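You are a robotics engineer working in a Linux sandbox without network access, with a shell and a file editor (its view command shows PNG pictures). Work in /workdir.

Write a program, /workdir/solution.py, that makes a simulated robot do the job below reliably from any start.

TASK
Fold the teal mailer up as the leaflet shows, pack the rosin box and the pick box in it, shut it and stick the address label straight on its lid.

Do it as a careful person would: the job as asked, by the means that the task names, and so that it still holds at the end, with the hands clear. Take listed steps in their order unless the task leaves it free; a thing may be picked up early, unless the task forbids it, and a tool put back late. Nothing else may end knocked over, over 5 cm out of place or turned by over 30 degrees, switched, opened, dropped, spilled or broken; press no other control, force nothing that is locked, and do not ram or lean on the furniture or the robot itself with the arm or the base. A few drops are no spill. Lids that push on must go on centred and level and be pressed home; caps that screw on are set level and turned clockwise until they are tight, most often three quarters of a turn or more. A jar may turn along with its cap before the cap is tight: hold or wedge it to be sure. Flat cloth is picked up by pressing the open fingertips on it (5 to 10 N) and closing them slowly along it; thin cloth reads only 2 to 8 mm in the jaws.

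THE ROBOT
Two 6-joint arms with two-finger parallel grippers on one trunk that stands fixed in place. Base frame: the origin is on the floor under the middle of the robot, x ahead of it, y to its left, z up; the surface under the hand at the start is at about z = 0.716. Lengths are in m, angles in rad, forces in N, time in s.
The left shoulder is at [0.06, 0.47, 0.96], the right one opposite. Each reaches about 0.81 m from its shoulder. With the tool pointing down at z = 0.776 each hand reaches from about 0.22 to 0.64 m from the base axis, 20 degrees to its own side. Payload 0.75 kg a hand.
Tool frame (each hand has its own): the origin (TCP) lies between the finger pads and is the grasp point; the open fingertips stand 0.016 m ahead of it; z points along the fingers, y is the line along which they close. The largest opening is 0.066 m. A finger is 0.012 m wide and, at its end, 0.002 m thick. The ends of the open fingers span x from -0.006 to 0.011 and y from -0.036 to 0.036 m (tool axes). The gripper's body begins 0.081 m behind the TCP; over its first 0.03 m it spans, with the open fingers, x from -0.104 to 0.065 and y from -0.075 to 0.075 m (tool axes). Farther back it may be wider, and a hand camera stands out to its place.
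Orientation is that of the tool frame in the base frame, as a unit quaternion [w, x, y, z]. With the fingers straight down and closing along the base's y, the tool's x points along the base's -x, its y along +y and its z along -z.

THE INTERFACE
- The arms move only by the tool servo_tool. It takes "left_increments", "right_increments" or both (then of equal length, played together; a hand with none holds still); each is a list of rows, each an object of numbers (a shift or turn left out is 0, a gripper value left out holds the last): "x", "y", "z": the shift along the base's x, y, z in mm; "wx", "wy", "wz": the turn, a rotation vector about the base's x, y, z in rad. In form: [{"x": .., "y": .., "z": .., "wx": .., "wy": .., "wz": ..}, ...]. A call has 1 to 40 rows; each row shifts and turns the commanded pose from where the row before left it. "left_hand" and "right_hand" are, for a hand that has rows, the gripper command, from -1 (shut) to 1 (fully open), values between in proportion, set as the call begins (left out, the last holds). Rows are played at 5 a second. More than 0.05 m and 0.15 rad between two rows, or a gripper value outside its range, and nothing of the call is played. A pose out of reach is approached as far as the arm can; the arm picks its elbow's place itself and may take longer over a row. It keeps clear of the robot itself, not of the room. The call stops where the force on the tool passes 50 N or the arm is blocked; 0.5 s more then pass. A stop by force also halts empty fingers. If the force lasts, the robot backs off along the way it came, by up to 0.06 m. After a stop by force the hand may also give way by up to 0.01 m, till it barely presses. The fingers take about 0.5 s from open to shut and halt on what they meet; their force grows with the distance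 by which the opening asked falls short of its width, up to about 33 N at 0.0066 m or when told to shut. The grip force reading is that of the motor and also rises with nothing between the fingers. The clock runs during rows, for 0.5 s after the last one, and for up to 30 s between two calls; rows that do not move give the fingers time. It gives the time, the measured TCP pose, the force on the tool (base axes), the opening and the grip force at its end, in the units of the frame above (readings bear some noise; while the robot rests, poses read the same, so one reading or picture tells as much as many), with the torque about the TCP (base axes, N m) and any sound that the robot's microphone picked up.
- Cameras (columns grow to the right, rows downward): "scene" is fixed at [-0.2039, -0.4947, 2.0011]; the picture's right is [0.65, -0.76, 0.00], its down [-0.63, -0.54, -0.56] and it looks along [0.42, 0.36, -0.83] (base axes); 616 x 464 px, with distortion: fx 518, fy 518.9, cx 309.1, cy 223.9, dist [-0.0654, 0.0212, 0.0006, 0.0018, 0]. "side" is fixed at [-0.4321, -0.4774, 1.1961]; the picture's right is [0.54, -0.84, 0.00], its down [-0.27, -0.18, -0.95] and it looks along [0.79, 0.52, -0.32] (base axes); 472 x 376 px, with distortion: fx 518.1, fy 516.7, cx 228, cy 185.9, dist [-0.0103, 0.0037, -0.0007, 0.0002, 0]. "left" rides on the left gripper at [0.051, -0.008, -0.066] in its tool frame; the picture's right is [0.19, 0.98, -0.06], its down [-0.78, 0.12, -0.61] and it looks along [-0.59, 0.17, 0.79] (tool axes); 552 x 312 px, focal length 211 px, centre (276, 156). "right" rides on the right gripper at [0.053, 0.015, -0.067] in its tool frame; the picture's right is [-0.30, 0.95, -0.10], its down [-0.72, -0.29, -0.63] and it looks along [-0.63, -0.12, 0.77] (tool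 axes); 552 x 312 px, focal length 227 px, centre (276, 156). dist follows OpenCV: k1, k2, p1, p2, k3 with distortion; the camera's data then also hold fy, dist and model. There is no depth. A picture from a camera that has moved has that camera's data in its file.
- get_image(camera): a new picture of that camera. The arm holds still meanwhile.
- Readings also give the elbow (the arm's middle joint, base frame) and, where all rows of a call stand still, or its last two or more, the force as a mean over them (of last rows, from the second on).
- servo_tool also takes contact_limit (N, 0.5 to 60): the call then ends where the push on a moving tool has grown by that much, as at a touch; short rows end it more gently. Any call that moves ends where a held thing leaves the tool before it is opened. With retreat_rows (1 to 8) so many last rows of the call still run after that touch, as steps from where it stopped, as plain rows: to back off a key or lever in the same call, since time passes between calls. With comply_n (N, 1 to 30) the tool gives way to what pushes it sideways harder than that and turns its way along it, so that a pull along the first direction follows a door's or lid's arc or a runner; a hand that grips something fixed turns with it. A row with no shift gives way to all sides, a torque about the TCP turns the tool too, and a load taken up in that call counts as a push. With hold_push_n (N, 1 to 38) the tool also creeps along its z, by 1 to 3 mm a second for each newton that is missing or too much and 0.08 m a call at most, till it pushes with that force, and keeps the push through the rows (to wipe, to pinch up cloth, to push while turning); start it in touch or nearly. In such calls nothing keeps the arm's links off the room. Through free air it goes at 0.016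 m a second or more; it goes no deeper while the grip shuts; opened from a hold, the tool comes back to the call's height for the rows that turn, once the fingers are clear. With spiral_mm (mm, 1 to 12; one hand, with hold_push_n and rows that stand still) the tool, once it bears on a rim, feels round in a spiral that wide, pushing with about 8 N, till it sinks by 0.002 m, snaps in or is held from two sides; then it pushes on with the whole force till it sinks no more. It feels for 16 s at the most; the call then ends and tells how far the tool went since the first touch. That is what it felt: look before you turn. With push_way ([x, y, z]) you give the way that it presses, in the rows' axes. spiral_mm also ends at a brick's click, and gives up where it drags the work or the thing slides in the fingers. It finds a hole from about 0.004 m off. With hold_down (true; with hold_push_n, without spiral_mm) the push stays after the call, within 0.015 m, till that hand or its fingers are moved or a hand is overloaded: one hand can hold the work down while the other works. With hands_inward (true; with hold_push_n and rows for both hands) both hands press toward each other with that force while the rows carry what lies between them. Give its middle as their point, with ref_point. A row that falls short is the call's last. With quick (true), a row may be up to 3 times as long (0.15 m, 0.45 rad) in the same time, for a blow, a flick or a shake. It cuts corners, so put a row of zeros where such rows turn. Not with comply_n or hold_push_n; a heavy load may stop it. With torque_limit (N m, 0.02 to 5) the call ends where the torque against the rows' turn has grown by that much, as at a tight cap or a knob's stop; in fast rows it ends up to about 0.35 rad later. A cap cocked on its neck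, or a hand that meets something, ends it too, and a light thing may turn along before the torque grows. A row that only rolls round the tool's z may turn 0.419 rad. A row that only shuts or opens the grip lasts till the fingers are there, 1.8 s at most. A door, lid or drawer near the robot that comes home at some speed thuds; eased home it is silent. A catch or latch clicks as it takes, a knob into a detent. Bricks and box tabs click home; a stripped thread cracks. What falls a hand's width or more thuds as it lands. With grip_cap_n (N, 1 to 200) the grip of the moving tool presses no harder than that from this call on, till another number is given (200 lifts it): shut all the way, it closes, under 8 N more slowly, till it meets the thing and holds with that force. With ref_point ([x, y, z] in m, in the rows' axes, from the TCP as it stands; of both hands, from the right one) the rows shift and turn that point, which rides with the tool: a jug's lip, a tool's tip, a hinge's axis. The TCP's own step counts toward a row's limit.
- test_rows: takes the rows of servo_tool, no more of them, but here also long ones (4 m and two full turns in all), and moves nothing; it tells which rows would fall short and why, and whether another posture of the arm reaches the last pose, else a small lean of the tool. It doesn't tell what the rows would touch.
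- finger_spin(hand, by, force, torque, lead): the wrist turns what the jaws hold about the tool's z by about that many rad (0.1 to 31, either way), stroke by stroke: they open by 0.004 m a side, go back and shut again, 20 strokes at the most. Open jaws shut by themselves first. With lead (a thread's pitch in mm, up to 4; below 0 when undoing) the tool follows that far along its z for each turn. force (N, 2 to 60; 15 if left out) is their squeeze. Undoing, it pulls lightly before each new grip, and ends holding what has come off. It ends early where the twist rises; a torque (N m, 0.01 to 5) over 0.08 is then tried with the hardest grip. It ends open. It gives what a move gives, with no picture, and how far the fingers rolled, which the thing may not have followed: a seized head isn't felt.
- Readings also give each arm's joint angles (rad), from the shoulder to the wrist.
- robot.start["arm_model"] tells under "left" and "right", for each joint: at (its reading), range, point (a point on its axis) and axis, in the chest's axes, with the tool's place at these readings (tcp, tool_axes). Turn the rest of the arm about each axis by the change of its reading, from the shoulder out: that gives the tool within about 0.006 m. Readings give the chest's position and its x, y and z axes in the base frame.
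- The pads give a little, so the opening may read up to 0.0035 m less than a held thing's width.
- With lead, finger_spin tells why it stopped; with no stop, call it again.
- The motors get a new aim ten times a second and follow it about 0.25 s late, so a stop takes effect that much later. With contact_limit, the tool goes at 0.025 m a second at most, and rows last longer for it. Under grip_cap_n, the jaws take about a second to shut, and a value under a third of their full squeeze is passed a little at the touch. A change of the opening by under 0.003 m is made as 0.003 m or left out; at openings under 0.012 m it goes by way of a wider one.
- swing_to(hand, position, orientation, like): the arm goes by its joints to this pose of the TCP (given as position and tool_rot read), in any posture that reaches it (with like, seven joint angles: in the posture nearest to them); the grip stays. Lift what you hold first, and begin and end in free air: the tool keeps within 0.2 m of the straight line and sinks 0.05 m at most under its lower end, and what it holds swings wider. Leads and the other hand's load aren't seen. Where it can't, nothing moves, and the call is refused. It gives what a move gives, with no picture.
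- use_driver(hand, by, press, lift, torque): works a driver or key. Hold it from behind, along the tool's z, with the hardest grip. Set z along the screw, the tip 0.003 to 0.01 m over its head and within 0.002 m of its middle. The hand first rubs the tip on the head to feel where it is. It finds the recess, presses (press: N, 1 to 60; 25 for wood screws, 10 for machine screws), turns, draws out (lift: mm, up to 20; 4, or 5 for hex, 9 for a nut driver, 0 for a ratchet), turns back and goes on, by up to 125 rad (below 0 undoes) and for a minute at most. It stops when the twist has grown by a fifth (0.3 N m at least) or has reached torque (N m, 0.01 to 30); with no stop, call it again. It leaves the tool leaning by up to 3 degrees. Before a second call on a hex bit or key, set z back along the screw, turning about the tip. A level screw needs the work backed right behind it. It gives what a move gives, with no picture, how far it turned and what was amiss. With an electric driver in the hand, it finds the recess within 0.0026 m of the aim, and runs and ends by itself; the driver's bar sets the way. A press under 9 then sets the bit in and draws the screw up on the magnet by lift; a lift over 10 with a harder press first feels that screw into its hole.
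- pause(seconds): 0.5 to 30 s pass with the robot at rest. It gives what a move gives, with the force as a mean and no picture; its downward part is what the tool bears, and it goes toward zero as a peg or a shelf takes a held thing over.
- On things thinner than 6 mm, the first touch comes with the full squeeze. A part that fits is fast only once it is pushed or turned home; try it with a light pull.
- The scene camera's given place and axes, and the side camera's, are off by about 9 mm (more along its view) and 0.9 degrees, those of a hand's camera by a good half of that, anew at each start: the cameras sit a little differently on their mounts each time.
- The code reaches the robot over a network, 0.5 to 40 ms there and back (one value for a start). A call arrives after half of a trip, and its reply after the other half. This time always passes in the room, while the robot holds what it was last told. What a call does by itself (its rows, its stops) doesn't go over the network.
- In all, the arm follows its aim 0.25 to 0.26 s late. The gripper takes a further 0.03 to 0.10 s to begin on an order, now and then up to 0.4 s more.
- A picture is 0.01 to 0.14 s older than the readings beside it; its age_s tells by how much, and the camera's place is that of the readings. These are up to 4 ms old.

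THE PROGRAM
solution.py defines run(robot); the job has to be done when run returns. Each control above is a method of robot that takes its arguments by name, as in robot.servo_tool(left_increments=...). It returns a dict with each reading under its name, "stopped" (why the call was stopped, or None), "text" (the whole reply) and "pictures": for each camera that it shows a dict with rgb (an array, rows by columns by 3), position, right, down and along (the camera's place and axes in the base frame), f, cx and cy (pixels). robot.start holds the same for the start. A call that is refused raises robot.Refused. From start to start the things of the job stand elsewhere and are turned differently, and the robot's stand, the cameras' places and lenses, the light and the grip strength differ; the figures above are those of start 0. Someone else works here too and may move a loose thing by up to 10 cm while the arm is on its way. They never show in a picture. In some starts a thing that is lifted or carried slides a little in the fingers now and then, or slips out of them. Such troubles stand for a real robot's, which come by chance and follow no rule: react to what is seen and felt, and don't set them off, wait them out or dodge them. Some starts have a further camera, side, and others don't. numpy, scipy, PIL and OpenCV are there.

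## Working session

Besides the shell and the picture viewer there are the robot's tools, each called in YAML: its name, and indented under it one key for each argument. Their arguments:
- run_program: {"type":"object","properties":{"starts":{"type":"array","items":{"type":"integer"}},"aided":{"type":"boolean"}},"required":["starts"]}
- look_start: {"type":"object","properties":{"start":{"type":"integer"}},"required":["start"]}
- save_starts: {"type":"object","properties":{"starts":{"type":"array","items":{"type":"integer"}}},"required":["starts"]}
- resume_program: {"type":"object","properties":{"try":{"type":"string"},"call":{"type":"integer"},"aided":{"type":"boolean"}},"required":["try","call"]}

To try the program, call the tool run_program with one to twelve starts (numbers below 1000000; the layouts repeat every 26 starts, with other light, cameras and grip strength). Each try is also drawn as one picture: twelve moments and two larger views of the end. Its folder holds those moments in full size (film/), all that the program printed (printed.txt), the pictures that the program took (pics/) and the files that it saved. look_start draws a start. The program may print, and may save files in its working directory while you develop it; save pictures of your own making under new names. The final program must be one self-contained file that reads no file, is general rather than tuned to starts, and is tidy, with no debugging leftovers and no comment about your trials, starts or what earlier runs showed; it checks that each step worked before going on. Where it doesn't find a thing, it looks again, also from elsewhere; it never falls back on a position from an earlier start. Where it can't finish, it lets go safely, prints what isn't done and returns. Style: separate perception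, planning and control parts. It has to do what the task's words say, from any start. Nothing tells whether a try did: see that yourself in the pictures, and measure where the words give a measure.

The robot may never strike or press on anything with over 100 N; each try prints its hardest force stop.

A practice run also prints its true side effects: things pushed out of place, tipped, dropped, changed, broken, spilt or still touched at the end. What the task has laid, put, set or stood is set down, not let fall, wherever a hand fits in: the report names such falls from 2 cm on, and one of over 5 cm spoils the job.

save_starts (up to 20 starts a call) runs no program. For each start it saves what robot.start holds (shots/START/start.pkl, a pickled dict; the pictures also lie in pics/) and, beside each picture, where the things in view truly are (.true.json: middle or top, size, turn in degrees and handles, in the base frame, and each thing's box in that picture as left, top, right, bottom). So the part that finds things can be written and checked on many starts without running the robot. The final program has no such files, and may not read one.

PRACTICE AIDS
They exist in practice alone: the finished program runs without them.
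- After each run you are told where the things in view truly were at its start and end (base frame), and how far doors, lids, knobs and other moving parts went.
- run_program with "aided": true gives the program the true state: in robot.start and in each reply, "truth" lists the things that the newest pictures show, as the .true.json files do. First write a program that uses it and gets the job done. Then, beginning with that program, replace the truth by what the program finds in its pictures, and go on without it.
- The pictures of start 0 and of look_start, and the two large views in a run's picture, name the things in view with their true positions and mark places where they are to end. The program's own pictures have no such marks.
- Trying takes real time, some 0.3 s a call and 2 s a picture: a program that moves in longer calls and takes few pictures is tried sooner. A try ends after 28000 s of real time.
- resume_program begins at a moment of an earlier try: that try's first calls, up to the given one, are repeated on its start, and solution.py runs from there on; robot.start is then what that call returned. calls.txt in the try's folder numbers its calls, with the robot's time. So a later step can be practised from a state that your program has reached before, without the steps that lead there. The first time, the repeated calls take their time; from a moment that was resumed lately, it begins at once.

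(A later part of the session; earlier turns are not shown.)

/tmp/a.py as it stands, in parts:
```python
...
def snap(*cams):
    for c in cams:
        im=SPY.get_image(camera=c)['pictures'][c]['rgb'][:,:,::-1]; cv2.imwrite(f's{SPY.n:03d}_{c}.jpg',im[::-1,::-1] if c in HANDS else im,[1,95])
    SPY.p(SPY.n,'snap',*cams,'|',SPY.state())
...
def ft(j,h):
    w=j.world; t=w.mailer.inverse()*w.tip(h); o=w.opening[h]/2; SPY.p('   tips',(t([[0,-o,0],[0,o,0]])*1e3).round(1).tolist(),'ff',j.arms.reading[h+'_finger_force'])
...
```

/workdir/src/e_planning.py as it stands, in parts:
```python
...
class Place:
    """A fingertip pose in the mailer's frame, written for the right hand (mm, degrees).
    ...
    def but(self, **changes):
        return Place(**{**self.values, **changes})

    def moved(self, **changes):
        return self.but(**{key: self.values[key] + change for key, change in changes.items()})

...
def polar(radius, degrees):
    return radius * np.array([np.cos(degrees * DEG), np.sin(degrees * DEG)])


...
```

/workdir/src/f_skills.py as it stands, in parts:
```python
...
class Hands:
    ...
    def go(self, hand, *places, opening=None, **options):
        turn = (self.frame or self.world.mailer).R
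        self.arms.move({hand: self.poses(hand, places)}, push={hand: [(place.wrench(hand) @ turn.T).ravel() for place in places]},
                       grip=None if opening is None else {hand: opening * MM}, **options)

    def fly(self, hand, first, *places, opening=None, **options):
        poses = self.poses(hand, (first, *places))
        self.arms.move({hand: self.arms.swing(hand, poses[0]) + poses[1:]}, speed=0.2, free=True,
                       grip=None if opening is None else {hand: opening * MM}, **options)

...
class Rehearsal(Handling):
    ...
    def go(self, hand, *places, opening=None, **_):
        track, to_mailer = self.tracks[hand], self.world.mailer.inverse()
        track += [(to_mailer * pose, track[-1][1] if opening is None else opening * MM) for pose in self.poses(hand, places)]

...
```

```bash
cd /workdir && cat src/g_job.py; cat src/d_control.py
```

```text
# ======================================================================================
# The job
# ======================================================================================

CALIBRATION = (Place(40, 50, 170, fore=-5, twist=90), Place(30, -10, 130, out=15, twist=63), Place(10, 40, 110),
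               Place(115, 10, 70, out=25), Place(120, -50, 75, fore=-10, twist=-59), Place(100, -40, 60, out=10),
               Place(110, 60, 65, out=30, twist=90), Place(120, 0, 90, out=-5, twist=121),
               Place(100, -20, 200, out=10, fore=12, twist=100))
OVERLOOK = (Place(200, -45, 210), Place(350, -45, 210), Place(500, -65, 210))
TRIES = 5

# What shows that a step worked: the degrees at which its creases usually rest and by how much they may fall short,
# the number of tabs that have clicked home by then, and the box that is in the mailer.
# A step that was cut short is done again, unless it can be done only once and has worked all the same.
# The step that lays the label also names the grip by which it is taken.
Step = namedtuple("Step", "words skill hands creases short clicks box once grip", defaults=({}, 0, 0, None, False, None))


class Job(Handling):
    def __init__(self, robot):
        world = World(robot.start)
        super().__init__(world, Arms(robot, world))
        self.done = 0

    def agenda(self):
        """The steps that are still to do, in the leaflet's order."""
        things = self.bench.things if self.bench else {}
        takers = {name: [plan_box_grip(self.room, name, things[name])[1]] if name in things else HANDS for name in BOXES}
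        nearer = "left" if "feeder" in things and things["feeder"].p[1] > 0 else "right"
        labeller, grip = plan_label_grip(self.room, things["feeder"])[1:] if "feeder" in things else (nearer, LABEL_GRIPS[0])
        return [
            Step("raise the back wall", "raise_back_wall", HANDS, {"back": 41}, 16, once=True),
            Step("raise the front wall", "raise_front_wall", HANDS, {"front": 41}, 16, once=True),
            Step("fold the back wall", "fold_back_wall", HANDS, {"back": 90}, 11),
            Step("fold the front wall", "fold_front_wall", HANDS, {"front": 89}, 11),
            *[Step(f"fold the {side} ears in", "fold_ears", [side], {f"{side} front ear": 94, f"{side} back ear": 94}, 35)
              for side in HANDS],
            *[Step(f"roll the {side} side wall in", "fold_side", [side],
                   {f"{side} {part}": 90 for part in ("outer", "top", "inner")}, 20, clicks, once=True)
              for side, clicks in zip(HANDS, (2, 4))],
            *[Step(f"pack the {name}", "pack", takers[name], box=name, once=True) for name in BOX_SEATS],
            Step("fold the tuck flap", "fold_tuck", HANDS, {"tuck": 56}, 18),
            *[Step(f"fold the lid's {side} wing", "fold_wing", [side], {f"{side} wing": 94}, 16) for side in HANDS[::-1]],
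            Step("shut the lid", "shut_lid", HANDS, {"lid": 91}, 8),
            Step("find the label", "find_label", [nearer]),
            Step("lay the label on the lid", "lay_label", [labeller], grip=grip),
            Step("press the label down", "press_label", [OTHER[labeller]]),
            Step("see that the label is straight", "check_label", [OTHER[labeller]]),
        ][self.done:]

    # ---- looking -----------------------------------------------------------------------

    def tour(self, hand, hands, places):
        """A picture from each of the places that the hand can reach."""
        for place in places:
            try:
                hands.fly(hand, place, opening=66)
            except Trouble:
                continue
            yield self.arms.look(hand)
        self.ahead().fly(hand, ASIDE)

    def overlook(self):
        """Pictures of the whole table."""
        views = [view for hand in HANDS for view in self.tour(hand, self.ahead(), OVERLOOK)]
        return views + [self.arms.look(camera) for camera in self.world.fixed]

    def calibrate(self):
        """Learn the errors of arms and cameras from views of the flat blank. Gives the widest of these views."""
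        world, arms = self.world, self.arms
        arms.move({hand: self.ahead().poses(hand, [ASIDE]) for hand in HANDS}, free=True)
        views = [arms.look(camera) for camera in (*world.fixed, *HANDS)]
        score, pose = locate_blank(world, views)
        if score <= 0.5:
            score, pose = locate_blank(world, self.overlook())
        self.check(score > 0.5, "the mailer is not in sight")
        world.assume_mailer(pose, 12 * MM, 0.05)
        wide = {view.camera: view for view in views}
        for camera in world.fixed:
            world.see_mailer(wide[camera])
        over = self.ahead(*np.clip(pose([0, 0.03, 0])[:2], (0.32, -0.08), (0.37, 0.06)))
        for hand in HANDS:
            for count, view in enumerate(self.tour(hand, over, CALIBRATION)):
                if count < 2:
                    world.see_fingers(view)
                good, sought = world.see_mailer(view, 0.45)
                if good < 0.45 * sought:
                    self.survey(hand)
                wide[hand] = view
        return list(wide.values())

    def look_around(self, earlier=()):
        """Find the things on the table from above."""
        bench, views = self.bench, self.overlook()
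        bench.map_table([*views, *earlier])
        if earlier:
            bench.find_stand(views)
            bench.find_wall()
        bench.find_feeder(views)
        for name in self.loose_boxes():
            bench.find_box(name, views)

    def loose_boxes(self):
        return [step.box for step in self.agenda() if step.box]

    def prepare(self):
        views = self.calibrate()
        self.bench = Bench(self.world, views)
        self.look_around(views)

    # ---- making room -------------------------------------------------------------------

    def clear_boxes(self, busy):
        """Carry the boxes out of the work area. Returns whether any lay in it."""
        things = self.bench.things
        grips = {name: plan_box_grip(self.room, name, things[name]) for name in self.loose_boxes()
                 if name in things and busy.query(things[name].p[:2])[0] < np.hypot(*BOXES[name][:2]) / 2 + 0.025}
        for name in sorted(grips, key=lambda name: -grips[name][0]):
            hand = grips[name][1]
            self.take_box(hand, name)
            spot = plan_parking(self.room, self.bench, busy, name, hand, things[name]) or things[name]
            self.move_box(hand, spot)
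            things[name] = spot
        return bool(grips)

    def make_room(self, steps, failures):
        """Clear the boxes away and slide the mailer until the first of the steps has room. Gives the hand for it."""
        sweeps, drags = rehearse(self.world, steps)
        for _ in range(5):
            plan = plan_stations(self.room, sweeps, drags, failures)
            station, hand = plan[0]
            if (station or not steps[0].box) and self.clear_boxes(work_area(self.world, plan, sweeps)) and not station:
                self.park()
            if not station:
                break
            for goal in plan_slide(self.room, station):
                self.drag(goal)
        return hand

    # ---- doing the steps ---------------------------------------------------------------

    def back_off(self):
        """Set down what is held, let go, and draw the hands out the way that they point; a hand that holds the mailer goes last."""
        for hand, (frame, width) in list(self.carried.items()):
            with suppress(Trouble):
                if abs(self.grip(hand, 0) - width) < 5:
                    self.arms.move({hand: self.world.tip(hand).shifted(40 * MM * EZ)}, carrying=True)
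                    self.move_box(hand, frame)
        self.carried.clear()
        for hand in sorted(HANDS, key=self.force):
            tip = self.world.tip(hand)
            clear = tip.shifted(10 * MM * EZ - 75 * MM * tip.R[:, 2])
            with suppress(Trouble):
                self.arms.move({hand: [tip, tip.shifted(4 * MM * EZ), clear]}, speed=0.06,
                               grip={hand: self.world.opening[hand] + 22 * MM}, grip_cap_n=200)
            with suppress(Trouble):
                self.ahead().fly(hand, ASIDE, opening=66)

    def inspect(self, step):
        """Look whether the step has had its effect. Gives the pictures."""
        self.expect(step.creases, 4)
        doubtful = step.creases and not 0 < step.clicks <= self.clicks()
        views = self.survey(*HANDS, guesses=[{name: share * angle for name, angle in step.creases.items()}
                                             for share in (0.05, 0.55) if doubtful])
        for name, angle in step.creases.items():
            self.check(self.angle(name) > angle - step.short, f"the {name} crease is at {self.angle(name):.0f} degrees")
        self.check(self.clicks() >= step.clicks, "a tab has not clicked into its slot")
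        self.check(not step.box or self.bench.packed(step.box), f"the {step.box} is not in the mailer")
        return views

    def recover(self, step, begun):
        """Get clear and take stock after some trouble. Returns whether the step can count as done."""
        self.back_off()
        with suppress(Trouble):
            self.survey(*HANDS, guesses=[step.creases] * begun)
        try:
            self.look_around()
            self.park()
            return begun and bool(self.inspect(step)) and step.once
        except Trouble:
            return False

    def do_next_step(self):
        begun = False
        for failures in range(TRIES):
            steps = self.agenda()
            try:
                hand = self.make_room(steps, failures)
                begun = True
                self.perform(steps[0], hand)
                views = self.inspect(steps[0])
                for name in set(self.loose_boxes()) - {steps[0].box}:
                    self.bench.follow_box(name, views)
                break
            except Trouble as trouble:
                print(f"A try to {steps[0].words} went wrong: {trouble}.")
                if self.recover(steps[0], begun):
                    break
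                self.check(failures + 1 < TRIES, f"no try to {steps[0].words} has worked")
        self.done += 1

    def work(self):
        self.prepare()
        while self.agenda():
            self.do_next_step()


def run(robot):
    job = Job(robot)
    try:
        job.work()
        print("Done: the mailer is folded, packed, shut and labelled.")
    except (Trouble, robot.Refused) as trouble:
        job.back_off()
        print(f"Stopped: {trouble}. Not done: {', '.join(step.words for step in job.agenda())}.")
# ======================================================================================
# Control
# ======================================================================================

class Trouble(Exception):
    """A step cannot be done or did not work."""


def row(twist):
    return dict(zip(("x", "y", "z", "wx", "wy", "wz"), np.r_[twist[:3] / MM, twist[3:]].tolist()))


class Servo:
    """Learns how far one soft arm rests from its command, so that commands can lead by that much.

    Its unknowns: the error of the command as booked here (6), and each joint's friction (6) and sag (6).
    """

    STIFFNESS = np.array([100, 265, 227, 78, 37, 10.0])

    def __init__(self, arm, q):
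        self.arm = arm
        self.state = np.r_[np.zeros(6), 3, 19, 10, 5, 5, 6, 0, 3.7, 1.5, 16, 3, 0] * 1e-3
        self.cov = np.diag(np.square(np.r_[np.zeros(6), 2, 6, 4, 2, 2, 2, 0.1, 0.7, 1.5, 8, 8, 20] * 1e-3))
        self.way = np.zeros(6)
        self.rebook(q)

    def rebook(self, q):
        """Guess the robot's own command anew, after it has set it by itself."""
        self.command = self.arm.forward(q + self.lead(q, 0))
        self.state[:6] = 0
        self.cov[:6] = 0
        self.cov[:, :6] = 0
        self.cov[:6, :6] = np.diag([0.012] * 3 + [0.04] * 3) ** 2

    @staticmethod
    def loaded(weight):
        """The friction of the two big joints grows with the weight that they bear."""
        return np.r_[1, 0.4 + 0.6 * abs(weight[1]) / 7, 0.6 + 0.4 * abs(weight[2]) / 3, 1, 1, 1]

    def lead(self, q, way):
        weight = self.arm.gravity(q)
        return self.state[6:12] * self.loaded(weight) * way - self.state[12:] * weight

    def bearable(self, q, push):
        """The share of a push that, with the joints' friction on top, stays under the robot's force stop."""
        friction = np.linalg.pinv(self.arm.jacobian(q).T, 1e-2) @ (self.STIFFNESS * (self.lead(q, self.way) - self.lead(q, 0)))
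        return next((share for share in (1, 0.9, 0.8, 0.7) if np.linalg.norm((share * push + friction)[:3]) < 43), 0.6)

    def learn(self, q, settled):
        """Update from where the arm came to rest in free air; settled marks joints that kept one way."""
        aim = self.arm.inverse(self.command, q)
        if aim is None:
            return
        weight = self.arm.gravity(q)
        to_joints = np.linalg.pinv(self.arm.jacobian(aim), 1e-3)
        slopes = np.c_[-to_joints[:, :3], -to_joints[:, 3:] @ self.command.R,
                       np.diag(self.way * self.loaded(weight)), -np.diag(weight)]
        noise = np.where(settled, [0.002, 0.003, 0.004, 0.005, 0.005, 0.005], self.state[6:12] + 0.005)
        surprise = aim - q - slopes @ self.state
        self.cov += np.diag(np.square(np.r_[[0.1] * 3, [0.2] * 3, [0.15] * 6, 0, 0.03, 0.08, 0.5, 0.5, 1] * 1e-3))
        expected = slopes @ self.cov @ slopes.T
        noise = noise ** 2 * np.maximum(1, surprise ** 2 / (np.diag(expected) + noise ** 2) / 3)
        gain = self.cov @ slopes.T @ np.linalg.inv(expected + np.diag(noise))
        self.state += gain @ surprise
        self.cov -= gain @ slopes @ self.cov
        self.command = self.command.nudged(np.r_[self.state[:3], self.command.R @ self.state[3:6]])
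        self.state[:6] = 0


class Arms:
    """Moves the fingertips along paths given in the world's frame."""

    def __init__(self, robot, world):
        self.robot, self.world = robot, world
        self.reading = robot.start
        self.servos = {hand: Servo(world.arms[hand], world.joints[hand]) for hand in HANDS}
        self.push = {hand: np.zeros(6) for hand in HANDS}
        self.heard = ""

    def look(self, camera):
        view = View(camera, self.robot.get_image(camera=camera)["pictures"][camera])
        self.world.place(view)
        return view

    def _call(self, **arguments):
        self.reading = self.robot.servo_tool(**arguments)
        self.world.follow(self.reading)
        self.heard += self.reading["text"]
        return not self.reading["stopped"] and "out of reach" not in self.reading["text"]

    def force(self, hand):
        return np.linalg.norm(self.reading[hand + "_contact_force"])

    def _take_over(self, moving, overloaded):
        """After a stop both commands are the measured poses: book that, and restore an idle hand's."""
        wanted = {hand: servo.command for hand, servo in self.servos.items()}
        for hand in HANDS if self.reading["stopped"] else moving:
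            self.servos[hand].rebook(self.world.joints[hand])
        for hand, servo in self.servos.items():
            if hand not in moving and self.reading["stopped"]:
                owed = servo.command.twist_to(wanted[hand]) * (0.7 if hand == overloaded else 1)
                servo.command = servo.command.nudged(owed)
                if not self._call(**{hand + "_increments": [row(owed / 4)] * 4}):
                    self._take_over(HANDS, None)

    def joint_path(self, hand, tips, seed=None):
        """True joint angles for each fingertip pose, or None if one is out of reach."""
        arm, to_base, from_tip = self.world.arms[hand], self.world.base(hand).inverse(), TIP.inverse()
        path = [self.world.true_joints(hand) if seed is None else seed]
        for tip in tips:
            path.append(arm.inverse(to_base * tip * from_tip, path[-1]))
            if path[-1] is None:
                return None
        return np.array(path) if arm.slack(np.array(path[1:])) > -0.02 else None

    def swing(self, hand, goal):
        """Poses along the straight line to the goal, turned as the joints would turn them."""
        arm, base, start = self.world.arms[hand], self.world.base(hand), self.world.tip(hand)
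        first = self.world.true_joints(hand)
        last = arm.posture(base.inverse() * goal * TIP.inverse(), first)
        if last is None:
            raise Trouble(f"the {hand} hand cannot reach where it has to go")
        return [Pose(start.p + share * (goal.p - start.p), base.R @ arm.forward(first + share * (last - first)).R)
                for share in (0.25, 0.5, 0.75, 1)]

    def _rows(self, hand, tips, pushes):
        """Rows that lead the soft joints so that the fingertips follow the poses and give the pushes."""
        world, servo, arm = self.world, self.servos[hand], self.world.arms[hand]
        path = self.joint_path(hand, tips)
        if path is None:
            raise Trouble(f"the {hand} hand cannot reach where it has to go")
        rows, travel = [], world.travel[hand]
        for before, true, push in zip(path, path[1:], pushes):
            to_joints = (arm.jacobian(true, (arm.forward(true) * TIP).p) / servo.STIFFNESS).T
            load, more_load = to_joints @ push, to_joints @ (push - self.push[hand])
            servo.way = np.clip(servo.way + (true - before + more_load) / 0.0015, -1, 1)
            travel = np.clip(travel + (true - before) / 0.0015, -1, 1)
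            q = true - world.joint_error(hand, true, travel)
            aim = q + servo.lead(q, servo.way) + load * servo.bearable(q, push)
            command = arm.forward(np.clip(aim, *(arm.limits + [0.01, -0.01]).T))
            step = servo.command.twist_to(command)
            step /= max(1, np.linalg.norm(step[:3]) / 0.049, np.linalg.norm(step[3:]) / 0.148)
            servo.command, self.push[hand] = servo.command.nudged(step), push
            rows.append(row(step))
        last = np.diff(path[-6:], axis=0)
        return rows, np.all(last * servo.way > -1e-4, axis=0) & (np.abs(last.sum(axis=0)) > 0.006)

    def move(self, paths, speed=0.12, push=None, grip=None, free=False, carrying=False, **options):
        """Take each hand through its list of fingertip poses, the lists in step with each other.

        push: the force and torque that a hand is to exert (one for the path, or one for each pose);
        grip: its opening; free: nothing is touched, so the servo may learn from the move;
        carrying: it matters if something slips from the fingers.
        """
        paths = {hand: [path] if isinstance(path, Pose) else list(path) for hand, path in paths.items()}
        count = max(map(len, paths.values()))
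        corners, forces = {}, {}
        for hand, path in paths.items():
            corners[hand] = [self.world.tip(hand)] + path + path[-1:] * (count - len(path))
            wanted = np.broadcast_to((push or {}).get(hand, np.zeros(6)), (count, 6))
            forces[hand] = np.vstack([self.push[hand], wanted])
        tips, pushes = {hand: [] for hand in paths}, {hand: [] for hand in paths}
        for i in range(count):
            twists = {hand: corners[hand][i].twist_to(corners[hand][i + 1]) for hand in paths}
            steps = int(max(max(np.linalg.norm(t[:3]) / (0.2 * speed), np.linalg.norm(t[3:]) / 0.11)
                            for t in twists.values())) + 1
            shares = list(np.arange(1, steps + 1) / steps)
            if i == count - 1:
                shares[-1:] = [1 - 0.4 / steps, 1 - 0.1 / steps, 1]
            for hand in paths:
                tips[hand] += [corners[hand][i].nudged(twists[hand] * s) for s in shares]
                pushes[hand] += [forces[hand][i] * (1 - s) + forces[hand][i + 1] * s for s in shares]
        options.update({hand + "_hand": float(np.clip(2 * width / FULL_OPENING - 1, -1, 1))
                        for hand, width in (grip or {}).items()})
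        done, total = 0, len(next(iter(tips.values())))
        if any(self.joint_path(hand, tips[hand]) is None for hand in paths):
            raise Trouble("a hand cannot reach where it has to go")
        while done < total:
            plans = {hand: self._rows(hand, tips[hand][done:done + 40], pushes[hand][done:done + 40]) for hand in paths}
            if self._call(**{hand + "_increments": rows for hand, (rows, _) in plans.items()}, **options):
                done += 40
                continue
            stop = re.search(r"stopped in row (\d+) \((\w+) hand\)", self.reading["text"])
            harmless = stop and (stop[2] not in paths or "held thing left" in self.reading["text"] and not carrying)
            self._take_over(paths, stop and stop[2])
            if not harmless:
                raise Trouble("a move was cut short")
            done, free = done + int(stop[1]), False
        if free:
            for hand, (_, settled) in plans.items():
                self.servos[hand].learn(self.world.joints[hand], settled)

    def reach(self, paths, within=1.5 * MM, **options):
        """A move through free air, corrected until the fingertips are where they should be."""
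        self.move(paths, free=True, **options)
        goals = {hand: path[-1] for hand, path in paths.items()}
        for _ in range(3):
            off = {hand: [goal] for hand, goal in goals.items()
                   if np.linalg.norm(goal.p - self.world.tip(hand).p) > within}
            if off:
                self.move(off, speed=0.06, free=True)

    def grip(self, hand, width, **options):
        self._call(**{hand + "_increments": [{"x": 0.0}] * 3,
                      hand + "_hand": float(np.clip(2 * width / FULL_OPENING - 1, -1, 1))}, **options)
        return self.world.opening[hand]
```

```bash
cd /workdir && ls runs | tail -20; ls -la runs/110_start204 runs/110_start206 | head -50; ls /tmp | head -50; cat dev/b.sh dev/x.sh dev/sum.sh dev/l.sh
```

```text
105_start86
105_start93
105_start95
105_start96
106_start81
107_start81
108_start81
109_start81
110_start201
110_start203
110_start204
110_start206
110_start210
110_start211
110_start214
110_start215
110_start218
110_start220
110_start221
110_start222
runs/110_start204:
total 218200
drwxr-xr-x   4 agent agent      4096 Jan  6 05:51 .
drwxr-xr-x 216 agent agent     12288 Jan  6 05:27 ..
-rw-r--r--   1 agent agent     11119 Jan  1  1970 calls.txt
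-rw-r--r--   1 agent agent 149723653 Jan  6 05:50 ck.pkl
drwxr-xr-x   2 agent agent      4096 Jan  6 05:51 film
-rw-r--r--   1 agent agent   1341376 Jan  1  1970 film.png
-rw-r--r--   1 agent agent     16644 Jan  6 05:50 log.txt
drwxr-xr-x   2 agent agent     20480 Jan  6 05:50 pics
-rw-r--r--   1 agent agent  72154143 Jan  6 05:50 pics.pkl
-rw-r--r--   1 agent agent       350 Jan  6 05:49 printed.txt
-rw-r--r--   1 agent agent    129566 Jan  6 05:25 solution.py

runs/110_start206:
total 178584
drwxr-xr-x   4 agent agent      4096 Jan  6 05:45 .
drwxr-xr-x 216 agent agent     12288 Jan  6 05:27 ..
-rw-r--r--   1 agent agent      9041 Jan  1  1970 calls.txt
-rw-r--r--   1 agent agent 118056050 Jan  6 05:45 ck.pkl
drwxr-xr-x   2 agent agent      4096 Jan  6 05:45 film
-rw-r--r--   1 agent agent   1387708 Jan  1  1970 film.png
-rw-r--r--   1 agent agent     11469 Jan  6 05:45 log.txt
drwxr-xr-x   2 agent agent     12288 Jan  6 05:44 pics
-rw-r--r--   1 agent agent  63229707 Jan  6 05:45 pics.pkl
-rw-r--r--   1 agent agent       375 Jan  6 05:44 printed.txt
-rw-r--r--   1 agent agent    129566 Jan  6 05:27 solution.py
a
a.py
a14
a14.py
a3
a3.out
a3.py
a6
a6.out
a6.py
all
all.py
b3
b3.out
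b3.py
b6
b6.out
b6.py
bash_jobs.1000
bash_tool_8f4eed63-ba0c-42ac-8405-9fb69ccd8971
bench.pkl
c
c.py
cal
d
d.py
dry
e
e.py
e1
e1.py
ev.py
h.py
h1.pkl
h2.pkl
k.py
l.py
line_io_timeout_responses
o0.7.txt
o1
o1.2.txt
o2
p1
p2
pr.py
r
r.py
r2
r2.py
s.py
#!/bin/bash
# b.sh "python statements using j" [run dir, call] : build solution.py for the robot
cd /workdir; (cat src/*.py dev/devlib.py dev/common.py; echo "def main(robot):"; echo "    j=begin(robot); $1") > solution.py
if [ -n "$3" ]; then python3 -c "
import pickle;c=pickle.load(open('$2/ck.pkl','rb'))
assert $3 in c,sorted(c)
print('\nSTATE=%r'%c[$3])" >> solution.py; elif [ -n "$2" ]; then echo "STATE='$(tail -1 $2)'" >> solution.py; fi; python3 -m py_compile solution.py
#!/bin/bash
# x.sh run call : experiment X(j) of /tmp/x.py from a checkpoint
cd /workdir; dev/b.sh "X(j)" runs/$1 $2; cat /tmp/x.py >> solution.py
#!/bin/bash
# sum.sh [run number] : troubles and end state of each try of a batch
cd /workdir; R=${1:-$(ls runs | tail -1 | cut -c1-3)}
for d in runs/${R}_*; do echo "== $d $(grep -c '^# [0-9]* \(drag\|carry\)' $d/log.txt) slides; last $(grep '^#' $d/log.txt | tail -1)"; grep -E "TROUBLE|EXC|passed its limit|blocked|out of reach" $d/log.txt | grep -v "swing tour\|inspect recover" | sed 's/|.*stopped in/ stopped in/; s/(the readings.*//' | cut -c1-140 | head -${HEAD:-8}; done
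#!/bin/bash
# l.sh dir first last : log lines of these calls
D=$1; [ -d "$D" ] || D=/workdir/runs/$1
awk -v a=$2 -v b=$3 '{ if ($1 ~ /^[0-9]+$/) n=$1; else if ($1=="#") n=$2; if (n>=a && n<=b) print }' $D/log.txt | grep -v "pause \[''\]\|pause \[\]" | sed 's/(the readings are from.*//; s/head pan, tilt: \[[^]]*\]//' | cut -c1-${CUT:-170}
```

```bash
cd /workdir && CUT=230 dev/l.sh 110_start204 290 330; cat runs/110_start204/printed.txt
```

```text
290 L -191,-1,7 |
291 L -192,-1,1 F5,5,17 |
292 L -194,-3,1 e-2,-3,2 | M381,24,714/-90
293 L -195,-4,0 e-3,-4,0 F1,4,21 |
294 L -194,-5,0 e-2,-5,0 F4,5,21 w61.9 | M380,24,714/-90
295 L -190,-4,13 e-6,-4,0 F-13,-12,28 w60.7 | LI=26
296 L -190,-4,13 e-6,-4,0 F-13,-12,29 |
297 L -186,0,76 e1,0,2 w65.5 | LI=8 M380,20,714/-90
298 L -194,-8,51 |
299 R 146,0,14 w60.0 |
300 R 146,0,6 F6,-3,28 | M381,20,714/-90
301 R 146,0,6 F3,-6,32 |
302 R 146,0,6 F1,-5,31 |
  see 467/656 470/680 err 1,0/-0.4
306 L -194,-8,5 |
307 L -159,-7,53 e-3,1,0 w66.0 | LT=13 LI=48
308 L -67,-8,96 e-1,2,1 w44.2 | LO=72 LT=10 LI=53
309 L -207,-21,138 | LT=1 LI=29
310 L -200,15,62 w13.9 | LO=32
311 L -62,15,71 e0,0,-3 F-1,-6,18 | LFE=102 LBE=98 LO=91 LT=38 LI=62
312 L -62,16,65 e0,1,-3 F0,-10,31 w14.4 | LFE=89 LBE=89 LO=88 LT=93 LI=31
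314 L -211,-15,145 w13.9 | front=86 back=86 LT=56 LI=38
  see 490/828 542/730 541/729 err 1,1/-0.6
# 317 square_front left
318 L -37,-57,54 e-2,-1,0 w43.9 | LO=49
319 L -35,-50,56 e0,-1,2 | front=90
320 L -119,-48,130 |
# 320 lock_side left
321 L -158,-4,68 e2,0,2 w49.9 |
322 L -67,0,58 e7,3,18 F-7,-9,19 w50.9 | LFE=90 LBE=93 LO=90 LI=43
323 L -77,1,54 e10,3,28 F-7,-11,26 w43.4 | LFE=94 LBE=90 LO=85 LI=52 M381,20,714/-91
324 L -80,1,55 e12,3,30 F5,-5,39 w34.8 | LFE=90 LBE=89 LO=86
325 L -82,1,57 e12,3,31 F2,-6,42 w28.6 | LI=54
326 L -84,0,62 e10,3,36 w15.6 | front=89 LFE=92 LBE=91 LO=89 LI=65 M382,21,715/-91/tilt1 stopped in row 2 (left hand): the force on the tool passed its limit at 58 N 
327 R 144,5,7 F1,-4,28 | LI=62 RO=1
TROUBLE 327 a move was cut short < lock_side fold_side
# 327 recover
328 L -59,-13,138 e-1,-1,-4 w37.4 | LFE=91 LI=42 M382,21,714/-91
329 L -280,-86,253 e-1,-2,-7 w66.0 | back=85
330 R 198,4,68 e2,0,-3 w66.0 | M382,20,714/-91
A try to roll the left side wall in went wrong: a move was cut short.
A try to roll the left side wall in went wrong: a move was cut short.
A try to roll the left side wall in went wrong: a move was cut short.
A try to roll the left side wall in went wrong: a move was cut short.
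A try to roll the left side wall in went wrong: a move was cut short.
```

```bash
cd /workdir && cat dev/common.py dev/devlib.py | cut -c1-220
```

```text
def sync(w,spread=1): w.assume_creases({n:SPY.T['teal mailer '+t]['now'] for n,t in TN.items() if 'teal mailer '+t in SPY.T},spread)
def now(n): return SPY.T['teal mailer '+TN[n]]['now']
def pp(p): return f"{iv(p.p[:2]*1e3)}/{p.yaw/DEG:.0f}" if p else '-'
def traced(cls,name,show=None):
    f=getattr(cls,name)
    def g(self,*a,**k):
        if not isinstance(self,Rehearsal): SPY.p('#',SPY.n,name,*[pp(x) if isinstance(x,Pose) else x for x in (*a,*k.values()) if isinstance(x,(str,Pose))]); autock(self.arms)
        return f(self,*a,**k)
    g.__name__=name; setattr(cls,name,g)
def steps(j,last=99):
    while j.agenda() and j.done<last: j.do_next_step()
def begin(robot,quick=True):
    global plan_stations
    for n in 'raise_back_wall raise_front_wall fold_back_wall fold_front_wall fold_ears fold_side pinch square_front lock_side fold_tuck fold_wing shut_lid'.split(): traced(Folding,n)
    for n in 'drag take_box put_box pack lay_label press_label find_label nudge_feeder'.split(): traced(Handling,n)
    for n in 'look_around recover'.split(): traced(Job,n)
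    ps,note,init=plan_stations,Bench.note,Trouble.__init__
    def plan_stations(*a):
        r=ps(*a)
        if r[0][0]: SPY.p('  plan',*[h[0].upper()+(pp(s) if s else '') for s,h in r])
        return r
    def _note(self,name,found,least):
        t=SPY.T.get({'feeder':'address label'}.get(name,name)); p=found[1]*LABEL_ON_FEEDER if name=='feeder' else found[1]
        if least!=.35 or found[0]>.28 and t and np.linalg.norm((p.p-t['centre'])[:2])>.015: SPY.p('  note',name,f'{found[0]:.2f}',pp(p),*([f"err {iv((p.p-t['centre'])*1e3)}/{wrap(p.yaw/DEG-t['yaw'],90):.0f}"] if t else [
        return note(self,name,found,least)
    survey=Hands.survey
    def _survey(self,*h,**k):
        r=survey(self,*h,**k)
        if 'teal mailer' in SPY.T:
            bad={n:now(n) for n,t in TN.items() if 'teal mailer '+t in SPY.T and abs(now(n)-self.angle(n))>(25 if n[-3:] in('ear','top','ner') else 8)}
            if bad: SPY.p('  WRONG',*[f'{SHORT[n]} {self.angle(n):.0f} is {v:.0f}' for n,v in bad.items()])
        else: SPY.p('  est',pp(self.world.mailer),*[f'{SHORT[n]}={self.angle(n):.0f}' for n in TN if abs(self.angle(n))>3])
        return r
    def _init(self,*a):
        init(self,*a); SPY.p('TROUBLE',SPY.n,*a,'<',*[f.name for f in traceback.extract_stack()[::-1] if f.name not in 'g _init check move _move go fly settle reach'.split()][:2])
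    Bench.note,Hands.survey,Trouble.__init__=_note,_survey,_init
    j=restore() if 'STATE' in globals() else Job(robot)
    SPY.job=j; SPY.world=j.world; return j
def ft(j,h):
    w=j.world; t=w.mailer.inverse()*w.tip(h); o=w.opening[h]/2; SPY.p('   tips',(t([[0,-o,0],[0,o,0]])*1e3).round(1).tolist(),'ff',j.arms.reading[h+'_finger_force'])
# ---------------------------------------------------------------- development only
import pickle, base64, zlib, traceback, time
np.set_printoptions(linewidth=200, suppress=True)
TN={'front':'front wall','back':'back wall','lid':'lid','tuck':'tuck flap'}
for _s in HANDS: TN.update({f'{_s} front ear':f'{_s} front ear',f'{_s} back ear':f'{_s} back ear',f'{_s} outer':f'{_s} outer wall',f'{_s} top':f'{_s} wall top',f'{_s} inner':f'{_s} inner wall',f'{_s} wing':f'{_s} lid win
SHORT={n:''.join(w[0] for w in n.split()).upper() if ' ' in n else n for n in TN}
iv=lambda v:','.join(str(int(round(x))) for x in v)
class Spy:
    def __init__(s,robot):
        s.robot=robot; s.start=robot.start; s.Refused=robot.Refused; s.n=0; s.f=open('log.txt','w'); s.T={}; s.world=None; s.pics=[]; s.take(robot.start); s.goal={}; s.old=[]; s.wid={}
    def p(s,*a): print(*a,file=s.f,flush=True)
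    def take(s,r):
        for t in r.get('truth') or []: s.T[t['name']]=t
        s.fresh={t['name'] for t in r.get('truth') or []}
    def state(s):
        m=s.T.get('teal mailer')
        if not m: return ''
        return ' '.join(f"{SHORT[n]}={s.T['teal mailer '+t]['now']:.0f}"+('' if 'teal mailer '+t in s.fresh else '?') for n,t in TN.items() if abs(s.T.get('teal mailer '+t,{}).get('now',0))>0.6)+f" M{','.join(str(round(v
    def servo_tool(s,**kw):
        r=s.robot.servo_tool(**kw); s.n+=1; s.take(r); s.last=kw; s.r=r
        return r
    def after(s):
        r=s.r; w=s.world; o=f'{s.n} '
        for h in HANDS:
            if h+'_increments' in s.last:
                t=w.mailer.inverse()*w.tip(h); o+=f"{h[0].upper()} {iv(t.p*1e3)} "
                e=w.mailer.R.T@(w.tip(h).p-s.goal[h].p)*1e3 if h in s.goal else np.zeros(3); F=w.mailer.R.T@r[h+'_contact_force']
                o+=(f"e{iv(e)} " if np.linalg.norm(e)>2 else '')+(f"F{iv(F)} " if np.linalg.norm(F)>15 else '')+(f"w{r[h+'_width']*1e3:.1f} " if abs(r[h+'_width']-s.wid.get(h,9))>4e-4 else ''); s.wid[h]=r[h+'_width']
        ex=[l for l in r['text'].split('\n') if not l.startswith(('left_','right_','t:','chest','stops so')) and 'allow' not in l]
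        st=s.state().split(); old=getattr(s,'old',[]); s.old=st; s.p(' '.join(o.split()).replace('[ ','[').replace(' ]',']').replace('. ',' ').replace('.]',']'),'|',*[v for v in st if v.rstrip('?') not in [o.rstrip('?') 
    def get_image(s,camera):
        r=s.robot.get_image(camera=camera); s.n+=1; s.take(r); s.lastpic=r['pictures'][camera]
        if s.world is not None: s.pics.append(dict(n=s.n,camera=camera,data={**r['pictures'][camera],'rgb':cv2.imencode('.png',r['pictures'][camera]['rgb'])[1]},world=pickle.dumps(freeze(s.world)),truth=dict(s.T)))
        return r
    def __getattr__(s,k):
        def f(**kw):
            r=getattr(s.robot,k)(**kw); s.n+=1; s.take(r); s.p(s.n,k,[l for l in r['text'].split('\n') if not l.startswith(('left_','right_','t:','chest'))]); return r
        return f
def freeze(o):
    if isinstance(o,Spy): return ('@spy',)
    if type(o).__name__ in globals() and isinstance(globals()[type(o).__name__],type) and hasattr(o,'__dict__'): return ('@',type(o).__name__,id(o),{k:freeze(v) for k,v in o.__dict__.items()})
    if isinstance(o,dict): return {k:freeze(v) for k,v in o.items() if k not in('pictures',)}
    if type(o) in(list,tuple): return type(o)(freeze(v) for v in o)
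    return o
def thaw(o,spy=None,memo=None):
    memo={} if memo is None else memo
    if isinstance(o,tuple) and len(o) and isinstance(o[0],str) and o[0]=='@spy': return spy
    if isinstance(o,tuple) and len(o) and isinstance(o[0],str) and o[0]=='@':
        if o[2] not in memo:
            c=globals()[o[1]]; x=memo[o[2]]=c.__new__(c); x.__dict__.update({k:thaw(v,spy,memo) for k,v in o[3].items()})
        return memo[o[2]]
    if isinstance(o,dict): return {k:thaw(v,spy,memo) for k,v in o.items()}
    if type(o) in(list,tuple): return type(o)(thaw(v,spy,memo) for v in o)
    return o
def overlay(world,view,raw=None):
    im=np.ascontiguousarray((view.rgb if raw is None else raw)[:,:,::-1]).astype('u1'); im=cv2.resize(im,None,fx=2,fy=2,interpolation=cv2.INTER_CUBIC); world.place(view)
    poses=panel_poses(world.mailer,world.creases)
    for n,pn in PANELS.items():
        P=poses[n](pn.outline)
        for a,b in zip(P,np.roll(P,-1,0)):
            Q=a+np.linspace(0,1,max(2,int(np.linalg.norm(b-a)/0.004)))[:,None]*(b-a)
            for u in view.project(Q[view.shows(Q,0)]): cv2.circle(im,tuple((u*2+.5).round().astype(int).tolist()),1,(255,255,255),-1)
    if hasattr(view,'matches'):
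        for u,n,o,f in zip(*view.matches[:4]): cv2.circle(im,tuple(((u+n*o*f)*2+.5).round().astype(int).tolist()),2,(0,255,0) if f and abs(o)<1.2 else (0,0,255),-1)
    return im[::-1,::-1] if view.camera in HANDS else im
def instrument(spy):
    call,move,see,find=Arms._call,Arms.move,World.see_mailer,World.find_mailer; seen=[]
    def _call(self,**kw):
        r=call(self,**kw); spy.world=self.world; spy.after(); return r
    def _move(self,paths,*a,**kw):
        autock(self)
        spy.goal={h:p if isinstance(p,Pose) else list(p)[-1] for h,p in paths.items()}; return move(self,paths,*a,**kw)
    def tell(self,*a):
        m=spy.T.get('teal mailer'); tr=lambda n:spy.T.get('teal mailer '+TN[n],{}).get('now',0)
        spy.p('  see',*a,*([f"err {iv((self.mailer.p-m['centre'])[:2]*1e3)}/{self.mailer.yaw/DEG-m['yaw']:.1f}",*[f'{SHORT[n]}{v/DEG-tr(n):+.0f}' for n,v in self.creases.items() if abs(v/DEG-tr(n))>(12 if n[-3:] in('ear'
    def _see(self,view,*a,**kw):
        r=see(self,view,*a,**kw)
        if seen: seen.append(r)
        elif view.camera in HANDS: tell(self,view.camera[:2],f'{r[0]}/{r[1]}')
        return r
    def _find(self,views,guesses):
        seen[:]=[0]; r=find(self,views,guesses); t=np.reshape(seen[1:],(-1,len(views),2)).sum(1); seen[:]=[]; tell(self,*[f'{a}/{b}' for a,b in t]); return r
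    World.find_mailer=_find
    jp=Arms.joint_path
    def _jp(self,hand,*a,**kw):
        q=jp(self,hand,*a,**kw)
        if q is not None and (q[:,4].min()<.25 or self.world.arms[hand].slack(q)<.06): spy.p('   tight',hand,'j5',q[:,4].min().round(2),'slack',self.world.arms[hand].slack(q).round(2))
        return q
    Arms.joint_path=_jp; grip=Arms.grip
    def _grip(self,*a,**kw): autock(self); return grip(self,*a,**kw)
    Arms._call,Arms.move,World.see_mailer,Arms.grip=_call,_move,_see,_grip
def checkpoint(name,obj):
    open(f'ck_{name}.txt','w').write(f'{SPY.n}\n'+base64.b64encode(zlib.compress(pickle.dumps((SPY.n,SPY.T,freeze(obj))))).decode()); SPY.p('CHECKPOINT',name,SPY.n)
CK={}
def autock(a):
    SPY.a=a; CK[SPY.n]=base64.b64encode(zlib.compress(pickle.dumps((SPY.n,SPY.T,freeze(getattr(SPY,'job',None) if 'job' in SPY.__dict__ else a))),1)).decode()
def restore():
    SPY.n,T,o=pickle.loads(zlib.decompress(base64.b64decode(STATE))); SPY.T={**T,**SPY.T}; return thaw(o,SPY)
def snap(*cams):
    for c in cams:
        im=SPY.get_image(camera=c)['pictures'][c]['rgb'][:,:,::-1]; cv2.imwrite(f's{SPY.n:03d}_{c}.jpg',im[::-1,::-1] if c in HANDS else im,[1,95])
    SPY.p(SPY.n,'snap',*cams,'|',SPY.state())
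def run(robot):
    global SPY
    SPY=Spy(robot); instrument(SPY)
    try: main(SPY)
    except Exception as e:
        tb=traceback.extract_tb(e.__traceback__)[2:]; SPY.p('EXC',repr(e),'>'.join(t.name for t in tb)); SPY.p('  ',*[t.line[:150] for t in tb if t.name not in('go','fly','_move','move','_rows','settle','reach')][-1:])
        t=e.__traceback__
        while t.tb_next: t=t.tb_next
        q=t.tb_frame.f_locals.get('path')
        if isinstance(q,np.ndarray): SPY.p('  q',q.min(0).round(2),q.max(0).round(2))
    finally:
        pickle.dump(SPY.pics,open('pics.pkl','wb'))
        if 'a' in SPY.__dict__: autock(SPY.a)
        pickle.dump(CK,open('ck.pkl','wb'))
```

```bash
cd /workdir && for d in runs/110_* runs/105_*; do echo "== $d"; grep -A3 "lock_side" $d/log.txt | grep -v "^#\|^--" | awk 'NR%3==2' | cut -c1-120 | head -2; done
```

```text
== runs/110_start201
339 L -72,-3,41 | LBE=94 LO=87 LT=73 LI=58
393 R 74,-1,42 e1,1,2 | RFE=95 RBE=93 RO=87 RT=78 RI=52
== runs/110_start203
320 L -73,-1,42 e1,1,2 | LFE=95 LO=88 LI=51
372 R 73,-3,41 | RFE=93 RBE=93 RO=86 RT=79 RI=51
== runs/110_start204
322 L -67,0,58 e7,3,18 F-7,-9,19 w50.9 | LFE=90 LBE=93 LO=90 LI=43
328 L -59,-13,138 e-1,-1,-4 w37.4 | LFE=91 LI=42 M382,21,714/-91
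== runs/110_start206
== runs/110_start210
456 L -72,-1,41 | LFE=94 LBE=94 LO=88 LT=76 LI=53 M400,17,730/-90
508 R 72,-2,40 | RFE=93 RBE=94 RO=88 RT=77 RI=53 M406,18,730/-89
== runs/110_start211
331 L -74,-2,41 | front=90 LFE=95 LO=86 LT=76 LI=55
384 R 73,-1,42 e0,1,2 | RFE=92 RBE=94 RO=88 RT=75 RI=53
== runs/110_start214
369 L -72,-2,42 | LO=88 LT=76 LI=53
422 R 73,-3,41 | RFE=94 RBE=94 RO=87 RT=83 RI=47
== runs/110_start215
337 L -74,-2,41 | LFE=94 LO=90 LT=12 LI=118 M345,-5,722/-90
391 R 73,-2,42 | RFE=93 RBE=94 RO=87 RT=80 RI=50 M348,-2,722/-89
== runs/110_start218
315 L -73,-2,42 | LBE=93 LO=86 LT=75 LI=57 M394,-1,724/-88
366 R 72,-1,41 | RFE=95 RBE=94 RO=89 RT=77 RI=52 M398,2,724/-87
== runs/110_start220
385 L -72,-1,41 | LBE=92 LO=88 LT=86 LI=42
437 R 73,-3,41 | RFE=93 RBE=93 RO=88 RT=88 RI=41 M405,23,716/-91
== runs/110_start221
338 L -73,-2,40 | LFE=95 LBE=92 LO=87 LT=78 LI=53 M372,38,727/-90
390 R 72,-2,41 | LT=94 RFE=94 RBE=94 RO=87 RT=78 RI=52 M379,41,727/-89
== runs/110_start222
333 L -72,-2,41 | LFE=89 LBE=94 LO=88 LI=55 M393,-4,718/-90
395 R 72,-2,41 | RFE=94 RBE=94 RO=88 RT=75 RI=54 M386,8,718/-89
== runs/105_start114
347 L -73,-2,41 | LBE=93 LO=87 LT=78 LI=54 M406,9,725/-93
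395 R 73,-3,41 | RFE=94 RBE=94 RO=88 RT=78 RI=52 M411,13,724/-92
== runs/105_start153
314 L -73,-3,41 | LFE=94 LBE=96 LO=88 LT=80 LI=48
362 R 72,-2,42 e-1,1,1 | RFE=93 RBE=94 RO=88 RT=79 RI=49 M394,25,727/-91
== runs/105_start78
312 L -73,-2,41 | front=91 LFE=92 LBE=94 LO=88 LT=79 LI=50
363 R 72,-2,42 | RFE=95 RBE=94 RO=89 RT=76 RI=53
== runs/105_start79
375 L -73,-2,43 e1,1,3 | LO=90 LT=95 LI=30
433 R 72,-4,42 e-1,-1,2 | RFE=94 RBE=94 RO=88 RT=84 RI=43
== runs/105_start80
424 L -74,-2,40 | front=91 LFE=94 LBE=92 LO=87 LT=80 LI=50
471 R 73,-2,41 | LI=86 RFE=93 RBE=94 RO=88 RT=80 RI=51
== runs/105_start81
330 L -73,-2,41 |
344 L -131,-31,202 w62.3 |
== runs/105_start86
342 L -73,-1,41 | LBE=94 LO=87 LT=77 LI=53
389 R 73,-2,41 | RFE=95 RBE=93 RO=88 RT=76 RI=53
== runs/105_start93
302 L -73,-2,41 | LFE=89 LBE=94 LO=88 LT=79 LI=51
349 R 72,-2,41 | RFE=94 RBE=94 RO=89 RT=78 RI=50
== runs/105_start95
312 L -74,-3,42 | LBE=91 LO=87 LT=75 LI=55
361 R 71,-1,43 e-2,1,3 | LI=86 RFE=93 RBE=94 RO=90 RT=99 RI=25
== runs/105_start96
303 L -73,-1,41 | LBE=93 LO=88 LT=77 LI=52
351 R 73,-1,41 | RFE=95 RBE=95 RO=88 RT=78 RI=50
```

```bash
cd /workdir && CUT=200 dev/l.sh 110_start204 330 380 | grep -v "^  note\|tight"; cat src/e_planning.py | sed -n 1,75p
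```

```text
330 R 198,4,68 e2,0,-3 w66.0 | M382,20,714/-91
331 R 323,-79,257 e1,0,-3 | LBE=87 LO=50
  see 928/1160 934/1218 881/1219 err 1,0/0.1 front-8
# 335 look_around
336 L -179,-45,210 |
338 L -328,-48,210 |
340 L -479,-70,209 |
342 L -279,-86,260 |
343 R 221,-41,209 |
345 R 372,-38,210 |
347 R 521,-56,209 |
349 R 321,-78,259 |
352 L -225,-73,149 |
353 R 225,-73,149 |
  see 757/1043 792/1115 952/1151 949/1151 err 1,0/0.2 front-6
TROUBLE 357 the left outer crease is at 51 degrees < inspect recover
# 357 fold_side left
358 R 146,-2,15 w60.0 |
359 R 145,-1,7 F-5,1,20 | M382,21,714/-91
360 R 146,0,7 F-4,-3,29 |
361 R 146,0,7 F0,-6,34 |
  see 647/804 646/800 err 1,0/0.1 front-6
# 364 square_front left
365 L -37,-58,53 e-2,-1,-1 w43.9 |
366 L -35,-49,55 | front=90 M383,21,714/-91
367 L -120,-48,130 |
# 367 lock_side left
368 L -158,-3,67 w49.9 |
369 L -67,0,58 e7,2,18 F-7,-9,20 w50.9 | LBE=94 LO=90 LT=62 LI=44
370 L -77,1,53 e10,3,28 F-8,-11,28 w43.7 | LFE=94 LBE=90 LO=85 LT=74 LI=53
371 L -80,1,56 e12,4,30 F-1,-7,36 w35.0 | LFE=90 LBE=89 LO=86 LT=76 LI=54
372 L -82,1,57 e12,3,31 F2,-8,42 w28.8 |
373 L -86,0,62 e8,3,36 w7.2 | LBE=90 LO=90 LT=66 LI=114 stopped in row 2 (left hand): the force on the tool passed its limit at 59 N 
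374 R 147,1,7 F5,-7,35 | LT=65
TROUBLE 374 a move was cut short < lock_side fold_side
# 374 recover
375 L -59,-12,139 e1,0,-3 w29.0 | LT=54 LI=62 M384,21,714/-91
376 L -278,-89,253 e0,-1,-7 w66.0 |
377 R 199,-1,68 e1,-1,-3 w66.0 | M383,20,714/-91
378 R 323,-79,256 e1,0,-4 | LBE=87 LO=51
  see 970/1220 986/1267 966/1277 err 1,0/-0.1 front-5
# ======================================================================================
# Planning
# ======================================================================================

SIDE = {"left": -1, "right": 1}
OTHER = {"left": "right", "right": "left"}


class Place:
    """A fingertip pose in the mailer's frame, written for the right hand (mm, degrees).

    The left hand takes the mirror image. Upright, the fingers close along y, with the camera
    outward; twist turns the camera toward the front; then the hand leans outward by out and
    toward the front by fore, and swings round toward the front by swing. The point lies aside of the fingers' middle along their closing
    line: +33 is the far finger's tip when fully open. There the hand presses down, inward and
    toward the front with so many newtons.
    """

    def __init__(self, x, y, z, out=0.0, fore=0.0, twist=0.0, aside=0.0, swing=0.0, press=0.0, inward=0.0, forward=0.0):
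        self.values = dict(x=x, y=y, z=z, out=out, fore=fore, twist=twist, aside=aside, swing=swing,
                           press=press, inward=inward, forward=forward)

    def but(self, **changes):
        return Place(**{**self.values, **changes})

    def moved(self, **changes):
        return self.but(**{key: self.values[key] + change for key, change in changes.items()})

    def pose(self, hand):
        x, y, z, out, fore, twist, aside, swing, *_ = self.values.values()
        turn = rotation(-EZ * swing * DEG) @ rotation(EX * fore * DEG) @ rotation(EY * out * DEG) @ rotation(-EZ * twist * DEG)
        mirror = np.array([SIDE[hand], 1, 1])
        camera, fingers = mirror * turn[:, 0], -mirror * turn[:, 2]
        return Pose(mirror * ([x, y, z] - aside * turn[:, 1]) * MM, np.c_[camera, cross(fingers, camera), fingers])

    def wrench(self, hand):
        """Force, and torque about the middle of the fingertips."""
        force = -np.array([SIDE[hand] * self.values["inward"], self.values["forward"], self.values["press"]])
        return np.array([force, cross(self.but(aside=0).pose(hand).p - self.pose(hand).p, force)])


def polar(radius, degrees):
    return radius * np.array([np.cos(degrees * DEG), np.sin(degrees * DEG)])


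class Sweep:
    """The room that hands and card take up during some work, in the frame of the thing worked on."""

    def __init__(self, tracks, card=(), cell=12 * MM):
        """tracks: for each hand, its fingertip poses with the opening at each; card: further points."""
        self.tools, points = {}, [np.reshape(card, (-1, 3))]
        for hand, track in tracks.items():
            self.tools[hand] = [pose * TIP.inverse() for pose, _ in track]
            for (before, _), (pose, opening) in zip(track[:1] + track, track):
                twist, hull = pose.twist_to(before), hand_hull(opening)
                steps = int(np.linalg.norm(twist[:3]) / 0.02 + np.linalg.norm(twist[3:]) / 0.2) + 1
                points += [pose.nudged(twist * step / steps)(hull) for step in range(steps)]
        points = np.vstack(points)
        points = points[points[:, 2].argsort()]
        self.points = points[np.unique(np.round(points[:, :2] / cell), axis=0, return_index=True)[1]]

    @staticmethod
    def of(hand, places, opening):
        return Sweep({hand: [(place.pose(hand), opening * MM) for place in places]}, cell=4 * MM)


class Obstacle:
    """An upright block on the table; its front may lean back."""

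    def __init__(self, pose, size, slant=0.0):
        self.to_own, self.size, self.slant = pose.inverse(), size, slant

    def distance(self, points):
        x, y, z = np.moveaxis(self.to_own(points), -1, 0)
        width, depth, height = self.size
```

```bash
cd /workdir && cat > /tmp/x.py <<'E'

def X(j):
    hand='left'
    def pushing(angle):
        reach, height = polar(np.interp(angle, (50, 80), (62, 54)), angle) + polar(2.5, angle - 90)
        return Place(93.2 + reach, -3, height, out=17, fore=8, twist=-90, aside=-25)
    def squeezing(lean, opening, depth):
        place = pushing(90).but(out=lean, aside=-opening / 2)
        x, z = np.array([96, 64.5]) - polar(depth, 90 - lean) - polar(0.089 * depth * (lean < 0), -lean)
        return place.but(x=max(x, 97) if lean > 0 else x, z=z)
    j.fly(hand, pushing(30).moved(x=80, z=100), pushing(30).moved(x=35, z=30), opening=50)
    for p in [*map(pushing, (45, 55, 65, 76, 88)), squeezing(8, 50, 12), squeezing(-10, 50, 20)]:
        j.go(hand,p); ft(j,hand); snap('left')
    snap('side') if 'side' in j.world.fixed else snap('scene')
E
dev/x.sh 110_start204 320
```

```text
(no output)
```

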